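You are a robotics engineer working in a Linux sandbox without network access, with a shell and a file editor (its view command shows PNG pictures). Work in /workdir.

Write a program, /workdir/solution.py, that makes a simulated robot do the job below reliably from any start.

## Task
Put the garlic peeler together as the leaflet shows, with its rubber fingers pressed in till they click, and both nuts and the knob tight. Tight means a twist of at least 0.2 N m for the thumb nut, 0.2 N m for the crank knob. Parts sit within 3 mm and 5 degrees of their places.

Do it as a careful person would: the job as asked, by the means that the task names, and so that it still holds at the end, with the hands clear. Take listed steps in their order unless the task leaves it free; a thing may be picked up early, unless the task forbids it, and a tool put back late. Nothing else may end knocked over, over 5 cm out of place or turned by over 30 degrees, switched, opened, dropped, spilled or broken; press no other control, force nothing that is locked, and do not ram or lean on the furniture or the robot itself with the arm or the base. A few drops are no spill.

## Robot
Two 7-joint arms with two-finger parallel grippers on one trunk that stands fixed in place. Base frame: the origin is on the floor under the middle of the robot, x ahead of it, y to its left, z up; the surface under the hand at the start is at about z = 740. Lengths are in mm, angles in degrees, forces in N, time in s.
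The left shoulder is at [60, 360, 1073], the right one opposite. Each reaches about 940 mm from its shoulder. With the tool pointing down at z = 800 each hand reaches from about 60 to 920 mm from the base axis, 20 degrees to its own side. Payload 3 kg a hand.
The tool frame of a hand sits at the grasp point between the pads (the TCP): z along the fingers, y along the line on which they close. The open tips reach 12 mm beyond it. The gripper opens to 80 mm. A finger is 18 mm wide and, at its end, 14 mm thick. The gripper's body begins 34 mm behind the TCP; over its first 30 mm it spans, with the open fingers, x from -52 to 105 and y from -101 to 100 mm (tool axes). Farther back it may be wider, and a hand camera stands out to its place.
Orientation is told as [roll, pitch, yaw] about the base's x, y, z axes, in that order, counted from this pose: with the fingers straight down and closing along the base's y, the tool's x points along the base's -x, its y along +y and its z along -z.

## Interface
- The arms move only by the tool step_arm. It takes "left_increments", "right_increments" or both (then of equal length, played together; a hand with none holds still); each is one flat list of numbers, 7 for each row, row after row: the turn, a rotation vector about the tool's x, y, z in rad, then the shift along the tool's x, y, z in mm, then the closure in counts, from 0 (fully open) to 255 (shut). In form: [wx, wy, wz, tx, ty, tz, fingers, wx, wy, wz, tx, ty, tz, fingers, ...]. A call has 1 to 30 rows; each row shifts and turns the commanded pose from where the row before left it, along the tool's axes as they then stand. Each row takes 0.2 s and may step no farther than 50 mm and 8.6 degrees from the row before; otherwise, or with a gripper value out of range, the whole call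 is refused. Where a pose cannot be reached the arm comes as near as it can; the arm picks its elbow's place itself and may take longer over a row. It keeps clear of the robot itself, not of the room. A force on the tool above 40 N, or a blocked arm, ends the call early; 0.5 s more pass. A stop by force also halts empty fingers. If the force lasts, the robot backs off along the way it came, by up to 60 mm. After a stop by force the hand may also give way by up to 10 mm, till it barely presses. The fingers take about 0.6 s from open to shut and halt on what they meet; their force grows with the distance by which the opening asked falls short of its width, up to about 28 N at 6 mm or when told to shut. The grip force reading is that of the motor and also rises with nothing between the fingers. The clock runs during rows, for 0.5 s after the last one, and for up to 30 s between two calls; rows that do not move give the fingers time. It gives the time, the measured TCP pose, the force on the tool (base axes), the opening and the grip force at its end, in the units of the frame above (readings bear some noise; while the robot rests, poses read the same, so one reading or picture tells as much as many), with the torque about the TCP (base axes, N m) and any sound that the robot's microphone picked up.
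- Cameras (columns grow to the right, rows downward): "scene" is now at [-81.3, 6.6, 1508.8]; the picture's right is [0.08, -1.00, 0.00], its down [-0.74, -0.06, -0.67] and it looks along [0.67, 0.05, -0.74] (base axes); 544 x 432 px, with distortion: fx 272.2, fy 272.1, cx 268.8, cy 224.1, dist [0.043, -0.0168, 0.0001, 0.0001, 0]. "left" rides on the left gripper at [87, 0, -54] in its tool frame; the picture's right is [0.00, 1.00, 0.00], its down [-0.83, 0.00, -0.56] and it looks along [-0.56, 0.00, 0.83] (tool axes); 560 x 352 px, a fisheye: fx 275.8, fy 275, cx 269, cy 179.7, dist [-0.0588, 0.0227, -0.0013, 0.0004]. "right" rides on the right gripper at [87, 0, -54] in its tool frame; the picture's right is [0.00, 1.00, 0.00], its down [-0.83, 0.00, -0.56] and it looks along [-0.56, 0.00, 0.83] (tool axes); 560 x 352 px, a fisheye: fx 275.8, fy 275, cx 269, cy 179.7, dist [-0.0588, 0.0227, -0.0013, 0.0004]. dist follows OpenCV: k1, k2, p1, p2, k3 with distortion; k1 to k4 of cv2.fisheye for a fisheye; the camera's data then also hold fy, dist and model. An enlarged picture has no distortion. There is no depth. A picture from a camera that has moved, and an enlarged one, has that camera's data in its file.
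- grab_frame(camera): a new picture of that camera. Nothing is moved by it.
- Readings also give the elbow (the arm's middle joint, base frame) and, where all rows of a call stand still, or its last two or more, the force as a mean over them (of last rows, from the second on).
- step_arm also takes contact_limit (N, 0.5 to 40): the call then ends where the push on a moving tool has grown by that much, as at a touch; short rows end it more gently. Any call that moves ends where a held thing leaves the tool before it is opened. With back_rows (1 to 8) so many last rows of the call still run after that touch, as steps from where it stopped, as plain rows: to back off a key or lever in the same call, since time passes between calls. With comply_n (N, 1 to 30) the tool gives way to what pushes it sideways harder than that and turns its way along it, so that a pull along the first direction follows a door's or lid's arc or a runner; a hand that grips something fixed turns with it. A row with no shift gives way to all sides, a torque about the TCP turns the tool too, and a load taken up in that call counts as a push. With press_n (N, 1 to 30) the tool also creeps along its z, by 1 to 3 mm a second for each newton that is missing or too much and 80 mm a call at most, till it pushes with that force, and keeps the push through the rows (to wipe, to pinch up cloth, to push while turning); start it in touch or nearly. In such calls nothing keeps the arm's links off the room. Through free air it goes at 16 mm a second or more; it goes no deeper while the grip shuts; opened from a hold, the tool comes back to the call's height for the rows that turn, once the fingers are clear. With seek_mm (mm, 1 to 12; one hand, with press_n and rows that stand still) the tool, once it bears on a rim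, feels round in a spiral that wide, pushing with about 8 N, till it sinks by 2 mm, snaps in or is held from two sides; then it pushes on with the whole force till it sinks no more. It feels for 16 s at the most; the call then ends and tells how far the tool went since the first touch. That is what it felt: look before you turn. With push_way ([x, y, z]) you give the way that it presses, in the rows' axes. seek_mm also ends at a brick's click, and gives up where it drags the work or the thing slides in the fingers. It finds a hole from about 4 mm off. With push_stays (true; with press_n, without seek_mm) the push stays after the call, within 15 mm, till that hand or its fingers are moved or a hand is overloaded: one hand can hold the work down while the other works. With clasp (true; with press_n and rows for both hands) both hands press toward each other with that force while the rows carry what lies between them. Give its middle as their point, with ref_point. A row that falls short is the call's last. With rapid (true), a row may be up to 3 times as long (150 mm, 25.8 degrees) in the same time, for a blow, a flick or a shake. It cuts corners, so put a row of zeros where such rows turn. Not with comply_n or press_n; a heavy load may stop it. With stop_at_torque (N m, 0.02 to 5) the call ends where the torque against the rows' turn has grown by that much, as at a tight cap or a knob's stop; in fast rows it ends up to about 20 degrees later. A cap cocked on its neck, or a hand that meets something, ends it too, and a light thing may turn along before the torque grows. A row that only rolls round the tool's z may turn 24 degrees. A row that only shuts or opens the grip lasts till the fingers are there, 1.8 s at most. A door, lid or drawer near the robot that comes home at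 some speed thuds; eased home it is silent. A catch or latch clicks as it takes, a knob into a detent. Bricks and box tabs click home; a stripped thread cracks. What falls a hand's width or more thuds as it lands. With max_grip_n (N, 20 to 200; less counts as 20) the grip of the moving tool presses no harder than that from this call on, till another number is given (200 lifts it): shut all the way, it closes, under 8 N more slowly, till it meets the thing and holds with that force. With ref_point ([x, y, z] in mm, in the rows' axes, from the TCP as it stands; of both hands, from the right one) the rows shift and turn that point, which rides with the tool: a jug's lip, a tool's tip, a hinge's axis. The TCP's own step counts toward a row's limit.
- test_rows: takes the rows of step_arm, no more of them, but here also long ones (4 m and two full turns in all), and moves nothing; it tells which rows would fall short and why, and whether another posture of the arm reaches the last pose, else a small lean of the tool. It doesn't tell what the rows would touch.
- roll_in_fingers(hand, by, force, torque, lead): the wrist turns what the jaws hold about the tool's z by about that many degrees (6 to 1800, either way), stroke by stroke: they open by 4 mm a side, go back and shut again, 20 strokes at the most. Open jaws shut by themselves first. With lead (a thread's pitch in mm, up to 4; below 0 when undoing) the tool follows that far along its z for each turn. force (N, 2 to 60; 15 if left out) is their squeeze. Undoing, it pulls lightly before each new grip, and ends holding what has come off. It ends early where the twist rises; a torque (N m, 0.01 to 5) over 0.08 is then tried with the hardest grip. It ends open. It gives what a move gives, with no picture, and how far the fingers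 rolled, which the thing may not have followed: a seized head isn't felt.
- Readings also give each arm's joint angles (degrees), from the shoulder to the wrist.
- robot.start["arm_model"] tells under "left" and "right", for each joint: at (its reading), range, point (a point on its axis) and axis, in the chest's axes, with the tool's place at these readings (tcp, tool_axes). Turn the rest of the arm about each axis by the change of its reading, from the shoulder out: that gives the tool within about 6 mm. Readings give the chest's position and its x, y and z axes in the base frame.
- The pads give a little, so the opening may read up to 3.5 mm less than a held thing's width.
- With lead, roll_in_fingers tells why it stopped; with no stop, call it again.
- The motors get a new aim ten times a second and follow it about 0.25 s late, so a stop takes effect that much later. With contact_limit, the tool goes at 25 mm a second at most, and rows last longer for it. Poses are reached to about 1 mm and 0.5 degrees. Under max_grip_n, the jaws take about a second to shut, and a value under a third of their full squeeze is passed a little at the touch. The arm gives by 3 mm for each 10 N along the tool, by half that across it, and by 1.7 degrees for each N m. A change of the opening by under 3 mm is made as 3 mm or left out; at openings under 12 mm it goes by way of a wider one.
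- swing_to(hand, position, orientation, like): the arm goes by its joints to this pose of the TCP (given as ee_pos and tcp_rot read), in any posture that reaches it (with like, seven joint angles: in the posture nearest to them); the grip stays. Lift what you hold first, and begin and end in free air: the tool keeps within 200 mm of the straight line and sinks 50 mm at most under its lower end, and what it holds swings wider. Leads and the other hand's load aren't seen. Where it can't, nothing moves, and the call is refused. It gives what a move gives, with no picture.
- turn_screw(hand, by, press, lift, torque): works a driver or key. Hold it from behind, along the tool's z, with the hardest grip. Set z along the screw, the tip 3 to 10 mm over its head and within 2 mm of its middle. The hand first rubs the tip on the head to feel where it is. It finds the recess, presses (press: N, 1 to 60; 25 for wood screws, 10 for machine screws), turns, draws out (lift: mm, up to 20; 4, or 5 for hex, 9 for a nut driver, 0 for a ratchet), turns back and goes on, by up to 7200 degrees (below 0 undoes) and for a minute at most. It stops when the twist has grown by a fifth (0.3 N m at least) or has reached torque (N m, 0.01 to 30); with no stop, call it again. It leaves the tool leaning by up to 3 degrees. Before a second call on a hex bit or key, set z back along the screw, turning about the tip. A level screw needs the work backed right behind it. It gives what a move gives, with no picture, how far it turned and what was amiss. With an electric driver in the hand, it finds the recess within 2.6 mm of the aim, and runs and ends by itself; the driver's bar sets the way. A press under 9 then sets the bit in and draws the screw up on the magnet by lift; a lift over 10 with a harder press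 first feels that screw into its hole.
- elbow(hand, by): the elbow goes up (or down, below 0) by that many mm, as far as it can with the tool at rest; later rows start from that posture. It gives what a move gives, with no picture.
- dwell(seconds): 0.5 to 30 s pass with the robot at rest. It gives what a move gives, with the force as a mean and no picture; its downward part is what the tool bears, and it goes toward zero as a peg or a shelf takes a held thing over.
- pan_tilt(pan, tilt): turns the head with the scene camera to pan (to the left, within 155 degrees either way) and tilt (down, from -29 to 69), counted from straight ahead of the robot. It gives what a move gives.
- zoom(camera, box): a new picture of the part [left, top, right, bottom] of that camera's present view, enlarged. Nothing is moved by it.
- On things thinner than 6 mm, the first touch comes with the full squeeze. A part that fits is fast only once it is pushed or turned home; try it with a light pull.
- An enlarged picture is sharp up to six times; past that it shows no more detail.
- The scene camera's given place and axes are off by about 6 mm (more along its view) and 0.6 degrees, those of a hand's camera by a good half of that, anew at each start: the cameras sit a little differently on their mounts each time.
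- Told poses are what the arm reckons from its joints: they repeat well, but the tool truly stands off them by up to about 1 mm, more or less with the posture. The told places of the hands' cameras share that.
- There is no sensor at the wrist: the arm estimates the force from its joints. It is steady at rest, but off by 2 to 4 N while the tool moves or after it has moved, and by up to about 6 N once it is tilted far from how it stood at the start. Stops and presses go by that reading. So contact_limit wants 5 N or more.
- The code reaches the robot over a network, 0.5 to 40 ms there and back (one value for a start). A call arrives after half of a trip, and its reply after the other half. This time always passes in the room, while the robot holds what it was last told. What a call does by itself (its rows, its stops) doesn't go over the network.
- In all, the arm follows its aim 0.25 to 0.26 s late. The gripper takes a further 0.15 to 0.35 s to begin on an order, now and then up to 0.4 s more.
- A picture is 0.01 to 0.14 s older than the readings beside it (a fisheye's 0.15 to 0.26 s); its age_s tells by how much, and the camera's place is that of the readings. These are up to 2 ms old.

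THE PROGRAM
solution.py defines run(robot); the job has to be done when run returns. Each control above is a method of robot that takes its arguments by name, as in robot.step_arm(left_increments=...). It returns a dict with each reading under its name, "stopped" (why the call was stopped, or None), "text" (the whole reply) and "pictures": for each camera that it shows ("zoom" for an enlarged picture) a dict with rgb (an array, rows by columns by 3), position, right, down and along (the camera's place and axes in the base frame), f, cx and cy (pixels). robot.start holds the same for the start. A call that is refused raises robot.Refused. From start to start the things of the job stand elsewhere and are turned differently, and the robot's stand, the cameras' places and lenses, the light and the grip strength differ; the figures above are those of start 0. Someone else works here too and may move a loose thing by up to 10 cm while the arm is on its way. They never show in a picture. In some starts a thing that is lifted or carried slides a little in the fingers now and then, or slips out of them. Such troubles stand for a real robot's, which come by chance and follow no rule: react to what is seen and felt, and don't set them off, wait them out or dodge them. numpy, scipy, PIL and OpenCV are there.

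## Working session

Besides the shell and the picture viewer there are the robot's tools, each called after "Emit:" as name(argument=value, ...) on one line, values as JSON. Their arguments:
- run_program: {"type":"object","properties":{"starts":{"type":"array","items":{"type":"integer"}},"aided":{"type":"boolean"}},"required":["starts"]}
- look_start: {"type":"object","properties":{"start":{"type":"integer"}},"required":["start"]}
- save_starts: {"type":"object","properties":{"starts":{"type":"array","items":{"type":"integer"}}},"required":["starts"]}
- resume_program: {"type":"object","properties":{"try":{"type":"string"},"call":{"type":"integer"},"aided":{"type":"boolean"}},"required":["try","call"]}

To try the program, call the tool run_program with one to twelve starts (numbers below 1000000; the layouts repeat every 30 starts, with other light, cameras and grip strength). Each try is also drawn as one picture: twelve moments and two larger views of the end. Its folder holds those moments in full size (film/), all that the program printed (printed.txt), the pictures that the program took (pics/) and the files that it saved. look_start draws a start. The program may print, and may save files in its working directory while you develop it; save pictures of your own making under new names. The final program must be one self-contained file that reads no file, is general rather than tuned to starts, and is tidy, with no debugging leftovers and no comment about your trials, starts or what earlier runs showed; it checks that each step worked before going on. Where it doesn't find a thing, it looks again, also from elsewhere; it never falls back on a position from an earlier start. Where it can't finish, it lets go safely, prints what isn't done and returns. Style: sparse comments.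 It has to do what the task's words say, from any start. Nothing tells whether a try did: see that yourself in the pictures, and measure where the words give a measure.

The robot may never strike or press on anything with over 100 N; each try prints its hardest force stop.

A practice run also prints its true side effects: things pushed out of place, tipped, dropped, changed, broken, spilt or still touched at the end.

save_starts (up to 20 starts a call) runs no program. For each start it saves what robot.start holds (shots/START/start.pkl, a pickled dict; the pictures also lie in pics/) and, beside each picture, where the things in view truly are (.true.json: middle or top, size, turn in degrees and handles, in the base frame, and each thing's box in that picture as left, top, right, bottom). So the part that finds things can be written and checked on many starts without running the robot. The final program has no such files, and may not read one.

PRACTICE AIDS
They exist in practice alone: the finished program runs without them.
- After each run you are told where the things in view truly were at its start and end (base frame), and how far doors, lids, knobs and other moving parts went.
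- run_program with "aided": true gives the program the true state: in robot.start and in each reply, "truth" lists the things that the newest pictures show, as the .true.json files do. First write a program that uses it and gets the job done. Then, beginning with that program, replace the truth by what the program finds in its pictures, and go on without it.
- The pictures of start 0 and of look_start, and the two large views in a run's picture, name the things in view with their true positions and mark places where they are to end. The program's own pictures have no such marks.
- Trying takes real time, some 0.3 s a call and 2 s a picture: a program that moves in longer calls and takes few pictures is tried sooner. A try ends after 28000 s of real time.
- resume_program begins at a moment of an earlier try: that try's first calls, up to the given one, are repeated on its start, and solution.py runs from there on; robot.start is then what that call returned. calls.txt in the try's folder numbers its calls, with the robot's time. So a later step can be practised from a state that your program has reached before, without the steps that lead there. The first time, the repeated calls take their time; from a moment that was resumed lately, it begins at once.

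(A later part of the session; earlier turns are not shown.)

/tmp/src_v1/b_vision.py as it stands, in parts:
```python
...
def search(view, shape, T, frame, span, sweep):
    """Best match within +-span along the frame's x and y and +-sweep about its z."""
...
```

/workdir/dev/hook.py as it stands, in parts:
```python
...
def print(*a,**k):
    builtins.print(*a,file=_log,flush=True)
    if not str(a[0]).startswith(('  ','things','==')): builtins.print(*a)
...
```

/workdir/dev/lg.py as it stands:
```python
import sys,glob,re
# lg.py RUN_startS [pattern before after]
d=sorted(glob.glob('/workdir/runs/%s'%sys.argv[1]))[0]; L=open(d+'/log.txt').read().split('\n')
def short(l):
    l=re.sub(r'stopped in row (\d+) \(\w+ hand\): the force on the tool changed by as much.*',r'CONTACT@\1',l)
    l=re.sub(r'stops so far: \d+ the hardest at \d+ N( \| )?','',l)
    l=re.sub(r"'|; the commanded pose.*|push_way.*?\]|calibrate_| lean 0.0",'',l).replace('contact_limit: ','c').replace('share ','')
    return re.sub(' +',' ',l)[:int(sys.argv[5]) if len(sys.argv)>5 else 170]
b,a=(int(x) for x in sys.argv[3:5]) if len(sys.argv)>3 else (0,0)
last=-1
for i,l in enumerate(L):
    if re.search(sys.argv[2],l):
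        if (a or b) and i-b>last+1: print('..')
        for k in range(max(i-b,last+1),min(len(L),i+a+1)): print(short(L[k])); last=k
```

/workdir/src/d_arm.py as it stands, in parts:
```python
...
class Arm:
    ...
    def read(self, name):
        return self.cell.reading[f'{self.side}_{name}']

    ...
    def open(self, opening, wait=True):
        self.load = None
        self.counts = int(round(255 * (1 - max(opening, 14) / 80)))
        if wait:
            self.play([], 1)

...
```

```bash
cd /workdir; F='elbow\|dwell\|things\|^Trouble'; for x in "4 !!.*short" "2 !!.*short" "2 !!.*gripped" "6 !!.*reach" "9 !!.*finger.is.not" "10 !!.*finger.is.not" "10 !!.*gripped"; do set -- $x; echo "--- $1"; python dev/lg.py 027_start$1 "$2" 4 2 165 | grep -v "$F" | grep -v '^\.\.'; done
```

```text
--- 4
 [67] r check_hold finger 0.64 d[-0.3 1.3 0.2] r[0.5 0.1 0. ] -> [467.6 3.9 817.3] yaw -89.2 lean 46.4
 [68] r check_hold finger 0.74 d[-2.9 1.6 -1.2] r[ 0.3 0. -2.5] -> [467.6 5.6 817.2] yaw -89.3 lean 44.0
 TRUTH {name: rubber finger, centre: [672.0, 51.0, 862.0], yaw: 51.0, tilt: 8, foot_top_z: [841.0, 883.0]}
 !! Trouble(the right arm falls short) travel:918 < measure:1239 < sight_seat:1525 < insert:1537 < fit:1613
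--- 2
 #194 t369 r {c9} p[490.3 266.7 766.5] e[0.3 -0.5 -0.5] F[2 -1 2] w37.8 
 > grasp rotor [490. 267. 741.] w28.0/28.0 cost 0.0 gap 28.0
 [38] r check_hold rotor 0.83 d[0.1 0.9 0.1] r[-0.1 0. -0. ] -> [488.7 267.4 780.4] yaw 89.5
 TRUTH {name: peeler rotor, centre: [668.0, 129.0, 871.0], yaw: 36.0, tilt: 5, foot_top_z: [847.0, 895.0]}
 !! Trouble(the right arm falls short) travel:918 < measure:1239 < sight_seat:1525 < insert:1537 < fit:1613
 TRUTH {name: peeler rotor, centre: [489.0, 270.0, 799.0], yaw: 84.0, tilt: 25, foot_top_z: [748.0, 850.0]}
--- 2
 [106] r spot finger 0.97 d[-0.1 -0.5 0.3] r[-0. 0. -0.2] -> [ 572.1 -245.3 749.8] yaw 75.4 lean 92.2
 both 0.65 d[ 0.1 0.4 -0.3] -> [ 572.2 -244.9 749.6] yaw 75.5 lean 92.2
 #520 t950 r {c9} p[575.5 -232.5 755.3] e[0.0 -0.2 0.4] F[1 0 1] w38.2 
 TRUTH {name: rubber finger, centre: [584.0, -223.0, 747.0], yaw: 33.0, tilt: 92, foot_top_z: [739.0, 756.0]}
 !! Lost(the finger could not be gripped) grasp:1274 < g:1740 < take:1261 < set_aside:1363 < fetch:1463 < fit:1611
--- 6
 > put down at [450. 10. 748.]
 [71] r spot finger 1.00 d[-2.4 1.7 -1. ] r[ 0. -0. -0.3] -> [447.7 11.6 747.2] yaw 89.3 lean 92.2
 [72] r spot finger 0.28 d[-2.6 1.8 -1.1] r[-0. 0. 5.9] -> [445.9 51.6 747.1] yaw -84.5 lean 92.2
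 [73] r spot finger 0.91 d[ 0.2 -1.1 -0.2] r[0. 0. 0.] -> [447.9 10.4 747. ] yaw 89.3 lean 92.2
 !! Trouble(the finger is out of reach) make_room:1376 < set_aside:1356 < fetch:1463 < fit:1611
--- 9
 [47] r spot finger 0.99 d[ 1.5 -2. 0.6] r[-0. 0. -0.1] -> [492.1 -2.3 748.8] yaw 0.2 lean 91.9
 [48] r spot finger 0.31 d[ 1.6 -2. -0.1] r[-0. -0. -3.2] -> [532.1 -3.2 748. ] yaw 177.2 lean 91.9
 TRUTH {name: rubber finger, centre: [529.0, -29.0, 747.0], yaw: 170.0, tilt: 92, foot_top_z: [736.0, 759.0]}
 [49] r spot finger 0.08 d[ 2.7 -0.7 0.6] r[-0. -0. 5.1] -> [494.9 -4.7 749.4] yaw 5.3 lean 91.9
 !! Lost(the finger is not where it was) spot:1227 < take:1260 < fetch:1458 < fit:1611
--- 10
 [52] l spot finger 0.93 d[0.2 0.3 1.2] r[-0. -0. -0.] -> [636.4 188.2 768.2] yaw 131.1
== step 5 finger call 210 t 357 real 354
 [53] l spot finger 0.12 d[ -9. -10.9 -0. ] r[ 0. -0. 22.6] -> [ 393.1 -265.2 748.1] yaw 38.1 lean 92.2
 [54] l spot finger 0.11 d[-6.5 -9.9 0.5] r[ 0. -0. 18.7] -> [ 427.7 -240.6 748.6] yaw -145.7 lean 92.2
 !! Lost(the finger is not where it was) spot:1227 < measure:1241 < take:1252 < fetch:1458 < fit:1611
--- 10
 [82] l spot finger 0.95 d[-0.8 0.2 0.5] r[0. 0. 0.3] -> [481.8 -74.5 749.4] yaw -43.3 lean 92.2
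 both 0.82 d[ 0.9 -0.2 -0.9] -> [482.7 -74.6 748.5] yaw -43.6 lean 92.2
 #345 t609 l {c9} p[502.4 -92.8 753.5] e[0.1 0.4 -0.5] F[0 0 0] w38.0 
 TRUTH {name: rubber finger, centre: [497.0, -92.0, 747.0], yaw: 68.0, tilt: 92, foot_top_z: [738.0, 757.0]}
 !! Lost(the finger could not be gripped) grasp:1274 < g:1740 < take:1261 < set_aside:1363 < fetch:1463 < fit:1611
```

```bash
cd /workdir; python - <<'EOF'
import glob,re
for f in sorted(glob.glob('runs/027*/log.txt')):
    L=open(f).read(); out=[]
    for seg in L.split('== step')[1:]:
        if ' finger call' not in seg[:20]: continue
        for part in seg.split('> lower left')[1:]:
            if 'pressed snap' not in part: continue
            a,b=part.split('> pressed snap',1)
            z=re.match(r' \[(.*?)\]',part)[1].split()[2]
            st=[(m[1],'snap' in m[2]) for m in re.finditer(r"\{'(?:contact_limit|press_n)': (\d+)([^\n]*)",a)]
            e=re.search(r'left \[(.*?)\]',b)[1].split()
            out.append('%s:%s>%s'%(z,','.join(s+'*'*k for s,k in st),e[2]))
    print(f[9:-8],' '.join(out))
EOF
grep -h -B3 'pressed snap True' runs/027_start7/log.txt | head -8 | cut -c1-260
```

```text
start1 2.7:18,30,34>-0.6 -0.7:18*>-3.5 2.5:18,30*>-6.5
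start10 -0.7:18*>-2.7 -0.7:18*>-2.3 -0.3:18*>-2.4 0.:18*>-1.8 -1.4:18*>-2.7 0.1:18*>-1.6
start2 -0.9:18*>-2.9 0.6:18*>-0.8 0.7:18*>-0.8 -1.4:18*>-3.3 -0.5:18*>-2.3 7.2:30*>-1.
start4 -0.3:18*>-2.4 -1.1:18*>-2.4 6.4:30*>-1.8 -0.4:18*>-3.4 -0.1:18*>-1.3 6.1:30*>-1.9
start6 -0.4:18*>-3. -0.6:18*>-2.6 -1.1:18,30*>-5.2 -0.7:18*>-3.1 3.9:18*>-1.2 -0.:18*>-0.7
start7 -0.7:18*>-2.8 -0.4:18,30*>-4.3 -0.5:18*>-1.9 -0.2:18*>-2.7 -0.7:18*>-2. 4.3:18*>-1.2
start8 0.1:18*>-1.9 0.:18*>-2.2 0.1:18*>-1.1 0.1:18*>-1.6 -1.:18*>-2.3 6.2:30*>-2.4
start9 -0.8:18,30*>-7.7 -0.6:18*>-2.7 -0.1:18*>-1.5 -0.6:18,30*>-8.9 0.2:18*>-1.7 0.6:18*>-1.3
  #121 t223  l {'contact_limit': 9} p[696.8 -38.7 802.4] e[1.2 -0.2 0.8] F[2 -1 0] w13.0  
  > lower left [ 0.5 -0.5 -0.7] tilt 0.1 F[1.6, -1.1, 0.2]
  #122 t226  l {'contact_limit': 18} p[698.3 -39.7 800.3] e[2.7 -1.2 13.7] F[2 -1 0] w13.0  heard: snap | stopped in row 11 (left hand): the force on the tool changed by as much as was asked; the commanded pose now lies on the row's line as far along as the to
  > pressed snap True left [ 2.2 -1.8 -2.8] tilt 0.7 F[2.3, -1.3, -0.1]
--
  > lower left [ 0.3 -0.1 -0.4] tilt 0.2 F[0.4, -1.9, 2.6]
  #163 t291  r {'contact_limit': 18} p[694.7 2.8 802.4] e[0.9 0.9 15.5] F[2 -2 3] w13.0  stopped in row 11 (right hand): the force on the tool changed by as much as was asked; the commanded pose now lies on the row's line as far along as the tool got
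  #164 t295  r {'contact_limit': 30} p[695.9 3.3 797.8] e[1.2 0.5 16.4] F[-8 -5 30] w13.0  heard: snap
```

```bash
cd /workdir && ls && wc -l src/*.py dev/*.py && cat /tmp/ed.py && ls runs | tail -30
```

```text
dev
mont.py
pics
runs
shots
solution.py
src
start0
v
   270 src/a_shapes.py
   214 src/b_vision.py
   175 src/c_survey.py
   310 src/d_arm.py
   134 src/e_plan.py
   284 src/f_job.py
   269 src/g_steps.py
    40 dev/dry.py
    22 dev/e1.py
    33 dev/e2.py
    29 dev/e3.py
    23 dev/e4.py
    11 dev/e5.py
   119 dev/hook.py
    14 dev/lg.py
    14 dev/map.py
    13 dev/mk.py
    64 dev/mock.py
     7 dev/ov.py
    49 dev/pf.py
    35 dev/pf2.py
    11 dev/st.py
    26 dev/truth.py
     9 dev/tv.py
    61 dev/vis0.py
    54 dev/xlib.py
  2290 total
def sub(f,a,b,n=1):
    s=open(f).read(); assert s.count(a)==n,(f,a,s.count(a)); open(f,'w').write(s.replace(a,b))
def between(f,a,b,new):
    s=open(f).read(); i=s.index(a); j=s.index(b,i+1) if b else len(s); open(f,'w').write(s[:i]+new+s[j:])
A,B,C,D,E,F,G=('/workdir/src/%s.py'%n for n in('a_shapes','b_vision','c_survey','d_arm','e_plan','f_job','g_steps'))
019_start0
020_start0
021_start0
022_start0
023_start0
024_start1
024_start10
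024_start11
024_start12
024_start19
024_start4
024_start5
024_start9
025_start0
025_start13
025_start3
025_start5
026_start0
026_start13
026_start3
026_start5
027_start1
027_start10
027_start2
027_start4
027_start6
027_start7
027_start8
027_start9
028_start9
```

```bash
cd /workdir && cat src/a_shapes.py src/b_vision.py
```

```text
"""Puts the garlic peeler together in the order of its leaflet.

Lengths are in mm and angles in degrees; poses are 4 x 4 matrices in the base frame.
"""
from collections import namedtuple
from itertools import product

import cv2
import numpy as np
from scipy.optimize import least_squares
from scipy.spatial import ConvexHull

TABLE = 740.0
UP = np.array([0.0, 0.0, 1.0])
inv = np.linalg.inv
norm = np.linalg.norm


class Trouble(Exception):
    """A step did not work out."""


class Lost(Trouble):
    """A thing is not where it was."""

    def __init__(self, thing, what):
        super().__init__(f'the {thing.kind} {what}')
        self.thing = thing


# ---------------------------------------------------------------- geometry

def shift(x=0.0, y=0.0, z=0.0):
    T = np.eye(4)
    T[:3, 3] = x, y, z
    return T


def spin(vector):
    T = np.eye(4)
    T[:3, :3] = cv2.Rodrigues(np.radians(np.array(vector, float)))[0]
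    return T


def rotation_vector(T):
    return cv2.Rodrigues(T[:3, :3].copy())[0].ravel()


def turn(axis, angle):
    return spin(np.eye(3)['xyz'.index(axis)] * angle)


def flat(x, y, z, yaw=0.0):
    return shift(x, y, z) @ turn('z', yaw)


def apply(T, points):
    return np.asarray(points, float) @ T[:3, :3].T + T[:3, 3]


def bearing(v):
    return np.degrees(np.arctan2(v[1], v[0]))


def wrap(angle, period=360.0):
    return (angle + period / 2) % period - period / 2


def lean(T):
    return np.degrees(np.arccos(np.clip(T[2, 2], -1, 1)))


def angle_between(A, B):
    return np.degrees(norm(rotation_vector(inv(A) @ B)))


def ring(r, z, x=0.0, y=0.0):
    a = np.linspace(0, 2 * np.pi, 12 * int(np.clip(2 + r / 5, 2, 8)), endpoint=False)
    return np.column_stack([x + r * np.cos(a), y + r * np.sin(a), np.full(len(a), z)])


def rosette(outer, inner, z):
    a = np.radians(np.arange(0, 360, 5))
    r = inner + (outer - inner) * (1 + np.cos(6 * a)) / 2
    return np.column_stack([r * np.cos(a), r * np.sin(a), np.full(len(a), z)])


def star(profile):
    """A six-lobed body as three convex solids, one for each pair of lobes."""
    outlines = [rosette(*row) for row in profile]
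    pair = np.r_[-3:4, 33:40]
    return [np.vstack([outline[pair + k] for outline in outlines]) for k in (0, 12, 24)]


def hexagon(across, z):
    a = np.radians(60 * np.arange(6))
    r = across / np.sqrt(3)
    return np.column_stack([r * np.cos(a), r * np.sin(a), np.full(6, z)])


def oblong(hx, hy, z, cut=0.01):
    corner = [(hx, hy - cut), (hx - cut, hy), (cut - hx, hy), (-hx, hy - cut)]
    return np.array([(s * x, s * y, z) for s in (1, -1) for x, y in corner])


def ridges(across, low, high):
    return list(np.stack([hexagon(across, low), hexagon(across, high)], 1))


def stack(*outlines):
    return [np.vstack(pair) for pair in zip(outlines, outlines[1:])]


def lathe(profile, x=0.0):
    return stack(*[ring(r, z, x) for r, z in profile])


def sides(outline):
    return np.stack([outline, np.roll(outline, -1, 0)], 1)


class Shape:
    """What a camera sees of a thing: convex solids for its outline, and sharp edges."""

    def __init__(self, solids=(), edges=(), period=0):
        self.solids = list(solids)
        self.edges = np.concatenate([sides(e) if len(e) > 2 else [e] for e in edges] + [np.zeros((0, 2, 3))])
        self.points = np.vstack(self.solids + list(edges))
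        self.centre = (self.points.min(0) + self.points.max(0)) / 2
        self.radius = norm(self.points - self.centre, axis=1).max()
        self.period = period
        self.faces = [ConvexHull(solid).equations for solid in self.solids if np.ptp(solid[:, 2]) > 0]

    def hides(self, points, eye):
        rays = (eye - points) / norm(eye - points, axis=1)[:, None]
        hidden = np.zeros(len(points), bool)
        for faces in self.faces:
            toward = rays @ faces[:, :3].T + 1e-12
            t = -(points @ faces[:, :3].T + faces[:, 3] + 0.05) / toward
            hidden |= np.where(toward < 0, t, 0).max(1).clip(0) < np.where(toward > 0, t, np.inf).min(1)
        return hidden


# ---------------------------------------------------------------- the parts

POST = 98.0
HANDLE = 65.6
SHAFT_HOLE = 62.0
ROTOR_HOLES = [41.0 * np.array([np.cos(a), np.sin(a)]) for a in np.radians(60 * np.arange(6))]
BLOCK_HOLES = [(x, y) for x in (-70, -30, 10) for y in (-22, 22)]
STUD = [(4, 104), (4, 114.5), (3, 116)]
CRANK_SIDE = [(-12.5, 6.7), (-6.6, 12.6), (6.6, 12.6), (68.2, 8.6), (76, 3.1)]
CRANK_PLATE = np.array([(x, y, 11.8) for x, y in CRANK_SIDE] + [(x, -y, 11.8) for x, y in CRANK_SIDE[::-1]])
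LOBED = star([(14.5, 12.5, 5.8), (14.5, 12.5, 14.7), (13, 11.2, 16)]) + lathe([(13, 4.4), (12.5, 14.7), (11.2, 16)])
RIBS = [(r, z + dz) for z in (14, 20, 26, 32) for r, dz in ((6.1, -2), (7.05, 0), (6.1, 2))]

SHAPES = {
    'base': Shape(sum((lathe([(8, 60), (8, 92), (4, 92)] + STUD, x) for x in (-POST, POST)), []),
                  [oblong(115, 65, 14)] + [ring(r, z, x) for x in (-POST, POST)
                                           for r, z in ((8, 92), (3, 116))], 180),
    'boss': Shape([], [ring(14, 22), ring(11, 25), ring(3.25, 42)]),
    'stud': Shape(lathe(STUD), [ring(3, 116)]),
    'bearing': Shape([], [ring(10.35, 10)]),
    'pan': Shape([], [ring(77, 22), ring(75.8, 22), ring(14.3, 2.5)]),
    'rotor': Shape([], [ring(61, 10), ring(13.9, 34.6), hexagon(12.6, 34.6)]
                   + [ring(4.22, 10, *h) for h in ROTOR_HOLES], 60),
    'finger': Shape(lathe([(2.8, 0), (4, 2), (4, 8), (7.9, 8), (7.9, 11), (6.1, 11)] + RIBS
                          + [(5.8, 38), (3.8, 40)])),
    'shaft': Shape(stack(hexagon(12, 2), hexagon(12, 14)) + lathe([(7, 14), (7, 64)])
                   + stack(hexagon(11, 64), hexagon(11, 74.3), hexagon(8.6, 75.5))
                   + lathe([(4, 75.5), (4, 86.2), (3, 87.5)]),
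                   [ring(7, 64), hexagon(11, 64), hexagon(11, 74.3), hexagon(8.6, 75.5), ring(3, 87.5)]
                   + ridges(11, 64, 74.3) + ridges(12, 2, 14), 60),
    'drum': Shape([], [ring(69.5, 72.5), ring(64.8, 72.5)]),
    'bar': Shape([], [oblong(113.3, 18.7, 10, 3), ring(10.35, 10)]
                 + [ring(4.22, 10, x) for x in (-POST, POST)], 180),
    'nut': Shape(LOBED, [rosette(13, 11.2, 16), rosette(4.3, 3.75, 16)], 60),
    'bush': Shape(lathe([(9.3, 0.5), (10, 1.5), (10, 10), (14, 10), (14, 18)]), [ring(14, 18), ring(8.27, 18)]),
    'crank': Shape(lathe([(9.8, 18.2), (11.3, 38.2), (9, 46.4)], HANDLE) + stack(CRANK_PLATE - 11.5 * UP, CRANK_PLATE),
                   [hexagon(12.6, 12), ring(9, 46.4, HANDLE)] + [CRANK_PLATE[[k - 1, k]] for k in (-1, 0, 1)], 360),
    'knob': Shape(LOBED + lathe([(10.3, 16), (10.3, 17.4), (9.1, 18.5)]), [rosette(13, 11.2, 16), ring(9.1, 18.5)], 60),
    'block': Shape([], [oblong(90, 40, 20, 2.5)] + [ring(4.4, 20, *h) for h in BLOCK_HOLES], 360),
}


def box(hx, hy, low, high, x=0.0):
    return x, hx, hy, 0.0, 0.0, low, high


def rod(r, low, high, x=0.0, bore=0.0):
    return x, 0.0, 0.0, bore, r, low, high


BODIES = {
    'base': [box(115, 65, 0, 14), rod(14, 14, 25), rod(5, 25, 42)]
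            + [rod(r, low, high, x) for x in (-POST, POST) for r, low, high in ((8, 14, 92), (4, 92, 116))],
    'pan': [rod(70, 0, 2.5), rod(74, 2.5, 11, bore=68), rod(77, 11, 22, bore=71)],
    'rotor': [rod(61, 0, 10), rod(14, 10, 35)],
    'finger': [rod(4, 0, 8), rod(7.5, 8, 40)],
    'shaft': [rod(7, 0, 75), rod(4, 75, 88)],
    'drum': [rod(69.5, 0, 72.5, bore=64.8)],
    'bar': [box(113.5, 19, 0, 10)],
    'rails': [box(5, 28, 0, 18, x) for x in (-56, 56)],
    'nut': [rod(14, 0, 16)],
    'bush': [rod(10, 0, 10), rod(14, 10, 18)],
    'crank': [box(44, 12.6, 0, 12, 32), rod(11.5, 12, 48, HANDLE)],
    'knob': [rod(14, 0, 19)],
    'block': [box(90, 40, 0, 20)],
    'leaflet': [box(20, 240, 0, 305, 20)],
}


class Thing:
    """A part or an obstacle where it was last seen."""

    def __init__(self, kind, pose):
        self.kind = kind
        self.shape = SHAPES.get(kind)
        self.body = np.array(BODIES[kind], float)
        self.fitted = self.seen = False
        self.riders = []
        self.solids = []
        cloud = []
        for x, hx, hy, bore, r, low, high in self.body:
            outlines = [ring(r, z, x) if r else oblong(hx, hy, z) + (x, 0, 0) for z in (low, high)]
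            self.solids += [] if bore else stack(*outlines)
            cloud += [a + t * (b - a) for a, b in sides(outlines[0]) for t in np.arange(0, 1, 8 / norm(b - a))]
            cloud += list(outlines[1])
        self.cloud = np.array(cloud)
        self.radius = norm(self.cloud, axis=1).max()
        self.pose = self.origin = pose

    @property
    def pose(self):
        return self._pose

    @pose.setter
    def pose(self, T):
        cloud = apply(T, self.cloud)
        self._pose, self.bounds = T, np.array([cloud.min(0) - 1, cloud.max(0) + 1])

    @property
    def place(self):
        return self.pose[:3, 3]

    def move(self, pose):
        for rider in self.riders:
            rider.move(pose @ inv(self.pose) @ rider.pose)
        self.pose = pose

    def distance(self, points):
        px, py, pz = apply(inv(self.pose), points).T[..., None]
        x, hx, hy, bore, r, low, high = self.body.T
        across = np.maximum(corner_distance(np.abs(px - x) - hx, np.abs(py) - hy) - r, bore - np.hypot(px - x, py))
        return corner_distance(across, np.maximum(low - pz, pz - high)).min(1)


def corner_distance(a, b):
    return np.hypot(np.maximum(a, 0), np.maximum(b, 0)) + np.minimum(np.maximum(a, b), 0)


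LYING = shift(z=20) @ turn('y', -92.2)
SAGGING = shift(14) @ turn('y', 5.5) @ shift(-14)


def resting(kind, x, y, yaw):
    """The pose of a thing as it lies on the table."""
    if kind == 'finger':
        return flat(x, y, TABLE + 7.4, yaw) @ inv(LYING)
    return flat(x, y, TABLE, yaw)


# ---------------------------------------------------------------- seeing

def hull_depth(hull, uv):
    """How far pixels lie inside a convex outline."""
    d = np.roll(hull, -1, 0) - hull
    d = d / np.maximum(norm(d, axis=1), 1e-9)[:, None]
    gap = uv[:, None] - hull
    return (d[:, 0] * gap[..., 1] - d[:, 1] * gap[..., 0]).min(1)


def camera_pose(picture):
    T = shift(*picture['position'])
    T[:3, :3] = np.column_stack([picture[k] for k in ('right', 'down', 'along')])
    return T


class Camera:
    def __init__(self, name):
        self.name = name
        self.mount = np.eye(4)


class View:
    """One undistorted picture. `blind` solids hide all they cover, `screens` what lies behind and below."""

    def __init__(self, picture, camera, blind=(), screens=()):
        self.rgb = np.asarray(picture['rgb'])
        self.camera = camera
        self.told = camera_pose(picture)
        self.f = picture['f']
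        self.centre = np.array([picture['cx'], picture['cy']])
        self.image = cv2.GaussianBlur(self.rgb.astype(np.float32), (0, 0), 1.0)
        self.blind = [self.cover(solid) for solid in blind]
        self.screens = [self.cover(solid) for solid in screens]
        self.screens = [cover for cover in self.screens if self.shows(cover[0])]

    @property
    def pose(self):
        return self.told @ self.camera.mount

    def project(self, points, pose=None):
        v = apply(inv(self.pose if pose is None else pose), points)
        return self.f * v[..., :2] / np.maximum(v[..., 2:], 1.0) + self.centre

    def scale(self, point):
        return self.f / max(apply(inv(self.pose), point)[2], 20.0)

    def inside(self, uv, margin=2):
        h, w = self.rgb.shape[:2]
        return ((uv >= margin) & (uv <= (w - 1 - margin, h - 1 - margin))).all(-1)

    def hull(self, points):
        uv = self.project(points)
        k = cv2.convexHull(uv.astype(np.float32), returnPoints=False)[:, 0]
        return points[k], uv[k]

    def shows(self, hull):
        return (hull.max(0) > 0).all() and (hull.min(0) < self.rgb.shape[1::-1]).all()

    def cover(self, solid):
        depth = apply(inv(self.pose), solid)[:, 2]
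        if depth.max() < 20:
            return np.full((3, 2), -99.0), 0.0, 0.0, 0.0
        return self.hull(solid)[1], -0.8 * self.scale(solid.mean(0)), depth.min(), solid[:, 2].max()

    def unhidden(self, points, uv):
        keep = self.inside(uv, 4)
        depth = apply(inv(self.pose), points)[:, 2]
        for hull, margin, _, _ in self.blind:
            keep &= hull_depth(hull, uv) < margin
        for hull, margin, near, top in self.screens:
            behind = keep & (depth > near) & (points[:, 2] < top - 2)
            keep[behind] = hull_depth(hull, uv[behind]) < margin
        return keep

    def outline(self, shape, T, count):
        """Points along the edges that should show, with their pixels and normals."""
        hulls = [self.hull(apply(T, s)) for s in shape.solids]
        lines = np.concatenate([apply(T, shape.edges)] + [sides(h) for h, _ in hulls])
        ends = self.project(lines)
        way = ends[:, 1] - ends[:, 0]
        length = norm(way, axis=1) + 1e-9
        total = np.cumsum(length)
        at = np.linspace(0, total[-1], 6 * count, endpoint=False)
        k = np.searchsorted(total, at, side='right')
        part = ((at - total[k] + length[k]) / length[k])[:, None]
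        points = lines[k, 0] + part * (lines[k, 1] - lines[k, 0])
        uv = self.project(points)
        keep = self.unhidden(points, uv)
        test = keep & (k < len(shape.edges))
        keep[test] = ~shape.hides(apply(inv(T), points[test]), apply(inv(T), self.pose[:3, 3]))
        for _, hull in hulls:
            test = keep & (k >= len(shape.edges))
            keep[test] = hull_depth(hull, uv[test]) < 0.05
        keep = np.flatnonzero(keep)
        keep = keep[::max(1, len(keep) // count)]
        normal = way[k, ::-1] * (1, -1) / length[k, None]
        return points[keep], uv[keep], normal[keep]

    def edge_offsets(self, uv, normal, reach):
        """Distance to the best edge along each normal, and whether there is one."""
        s = np.arange(-reach - 1.5, reach + 1.6, 0.5)
        profile = 0.0
        for side in (-2, 0, 2):
            q = (uv + side * normal[:, ::-1] * (1, -1))[:, None] + s[:, None] * normal[:, None]
            profile = profile + cv2.remap(self.image, q.astype(np.float32), None, cv2.INTER_CUBIC,
                                          borderMode=cv2.BORDER_REPLICATE) / 3
        g = norm(profile[:, 4:] - profile[:, :-4], axis=2)
        s = s[3:-3]
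        peak = (g[:, 1:-1] >= g[:, :-2]) & (g[:, 1:-1] >= g[:, 2:])
        k = np.argmax(peak * np.sqrt(g[:, 1:-1]) * np.exp(-0.5 * (s / reach) ** 2), 1)
        i = np.arange(len(k))
        a, b, c = g[i, k], g[i, k + 1], g[i, k + 2]
        fine = np.clip(0.25 * (a - c) / np.minimum(a - 2 * b + c, -1e-6), -0.5, 0.5)
        return s[k] + fine, peak[i, k] & (b > 2.0 + 0.02 * profile.mean((1, 2)))

    def edge_field(self, blur):
        """Edge direction as a doubled angle, weighted by how clear the edge is."""
        image = np.log(cv2.GaussianBlur(self.image, (0, 0), max(0.5, blur / 2)) + 20)
        gx, gy = cv2.Sobel(image, -1, 1, 0), cv2.Sobel(image, -1, 0, 1)
        xx, yy, xy = (cv2.GaussianBlur((u * v).sum(2), (0, 0), max(0.5, blur * 0.7))
                      for u, v in ((gx, gx), (gy, gy), (gx, gy)))
        power = xx + yy + 8 * np.median(xx + yy)
        return np.pad(np.dstack([(xx - yy) / power, 2 * xy / power]), ((1, 1), (1, 1), (0, 0)))


def nudge(frame, x):
    return frame @ shift(*x[:3]) @ spin(x[3:]) @ inv(frame)


def search(view, shape, T, frame, span, sweep):
    """Best match within +-span along the frame's x and y and +-sweep about its z."""
    scale = view.scale(apply(T, shape.centre))
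    step = max(0.6, shape.radius / 55, span / 22, 1.2 / scale)
    field = view.edge_field(step * scale * 0.6)
    grid = step * np.arange(-np.ceil(span / step), np.ceil(span / step) + 1)
    grid = np.stack(np.meshgrid(grid, grid), -1).reshape(-1, 2)
    arm = norm(apply(inv(frame) @ T, shape.points)[:, :2], axis=1).max()
    best = (-np.inf, T)
    for a in np.linspace(-sweep, sweep, 2 * int(np.radians(sweep) * arm / (1.6 * step)) + 1):
        a = a if sweep * arm > 92 * step else 0.0
        U = nudge(frame, [0, 0, 0, 0, 0, a]) @ T
        points, uv, n = view.outline(shape, U, 110)
        if len(uv) < 20:
            continue
        J = np.stack([view.project(points + frame[:3, i]) - uv for i in (0, 1)])
        q = (uv + np.tensordot(grid, J, 1) + 1.5).astype(int)
        e = field[q[..., 1].clip(0, len(field) - 1), q[..., 0].clip(0, field.shape[1] - 1)]
        score = (e[..., 0] * (n[:, 0] ** 2 - n[:, 1] ** 2) + 2 * e[..., 1] * n[:, 0] * n[:, 1]).mean(1)
        k = np.argmax(score)
        if score[k] > best[0]:
            best = (score[k], nudge(frame, [*grid[k], 0, 0, 0, 0]) @ U)
    return best[1], step


def refine(views, shape, T, frame, slack, reach):
    """Fits the pose to the edges; slack is the freedom along and about the frame's axes."""
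    x = np.zeros(6)
    prior = np.diag(1 / np.square(slack))
    share = 0.0
    for fraction in (1, 1, 0.6, 0.35, 0.2, 0, 0):
        rows, gaps, shown = [], [], 0
        U = nudge(frame, x) @ T
        for view in views:
            points, uv, n = view.outline(shape, U, 260)
            if len(uv) < 20:
                continue
            scale = view.scale(points.mean(0))
            within = max(2.0, 0.25 * scale, fraction * reach * scale)
            gap, ok = view.edge_offsets(uv, n, within)
            J = [((view.project(apply(nudge(frame, d), points)) - uv) * n).sum(1) / 0.01
                 for d in 0.01 * np.eye(6)]
            rows.append(np.transpose(J)[ok] / (0.3 * within))
            gaps.append(gap[ok] / (0.3 * within))
            shown += len(uv)
        if not shown:
            return T, 0.0
        J, gap, dx = np.vstack(rows), np.concatenate(gaps), np.zeros(6)
        for _ in range(6):
            weighted = J.T / (1 + np.square(gap - J @ dx)) * 0.1
            dx = np.linalg.solve(weighted @ J + prior, weighted @ gap - prior @ x)
        x += dx
        share = np.sum(np.abs(gap - J @ dx) < 1.6) / shown
    return nudge(frame, x) @ T, share


def locate(view, shape, T, span, sweep, slack, frame=None):
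    """Pose near T and the share of the thing's edges that were found there."""
    frame = shift(*apply(T, shape.centre)) if frame is None else frame
    U, step = search(view, shape, T, frame, span, sweep)
    return refine([view], shape, U, frame, slack, 2 * step)


def calibrate(camera, sightings, known=None):
    """Finds the mount's error from poses seen: of one resting thing, or of things with known poses."""
    seen = [(view, shape.points[::4], view.project(apply(T, shape.points[::4])),
             view.scale(T[:3, 3])) for view, shape, T in sightings]
    first = sightings[0][2]
    spread = (4, 4, 6, 0.5, 0.5, 0.5, 30, 30, 0.4, 10)

    def pose(x):
        return flat(first[0, 3] + x[6], first[1, 3] + x[7], TABLE + x[8], bearing(first[:, 0]) + x[9])

    def misfit(x):
        mount = shift(*x[:3]) @ spin(x[3:6])
        gaps = [((view.project(apply(T, points), view.told @ mount) - uv) / scale).ravel() * 8 / np.sqrt(len(uv))
                for (view, points, uv, scale), T in zip(seen, known or [pose(x)] * len(seen))]
        return np.concatenate(gaps + [x / spread])

    found = least_squares(misfit, np.zeros(10))
    camera.mount = shift(*found.x[:3]) @ spin(found.x[3:6])
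    return norm(found.fun[:-10]) / np.sqrt(len(seen)) / 8, pose(found.x)
```

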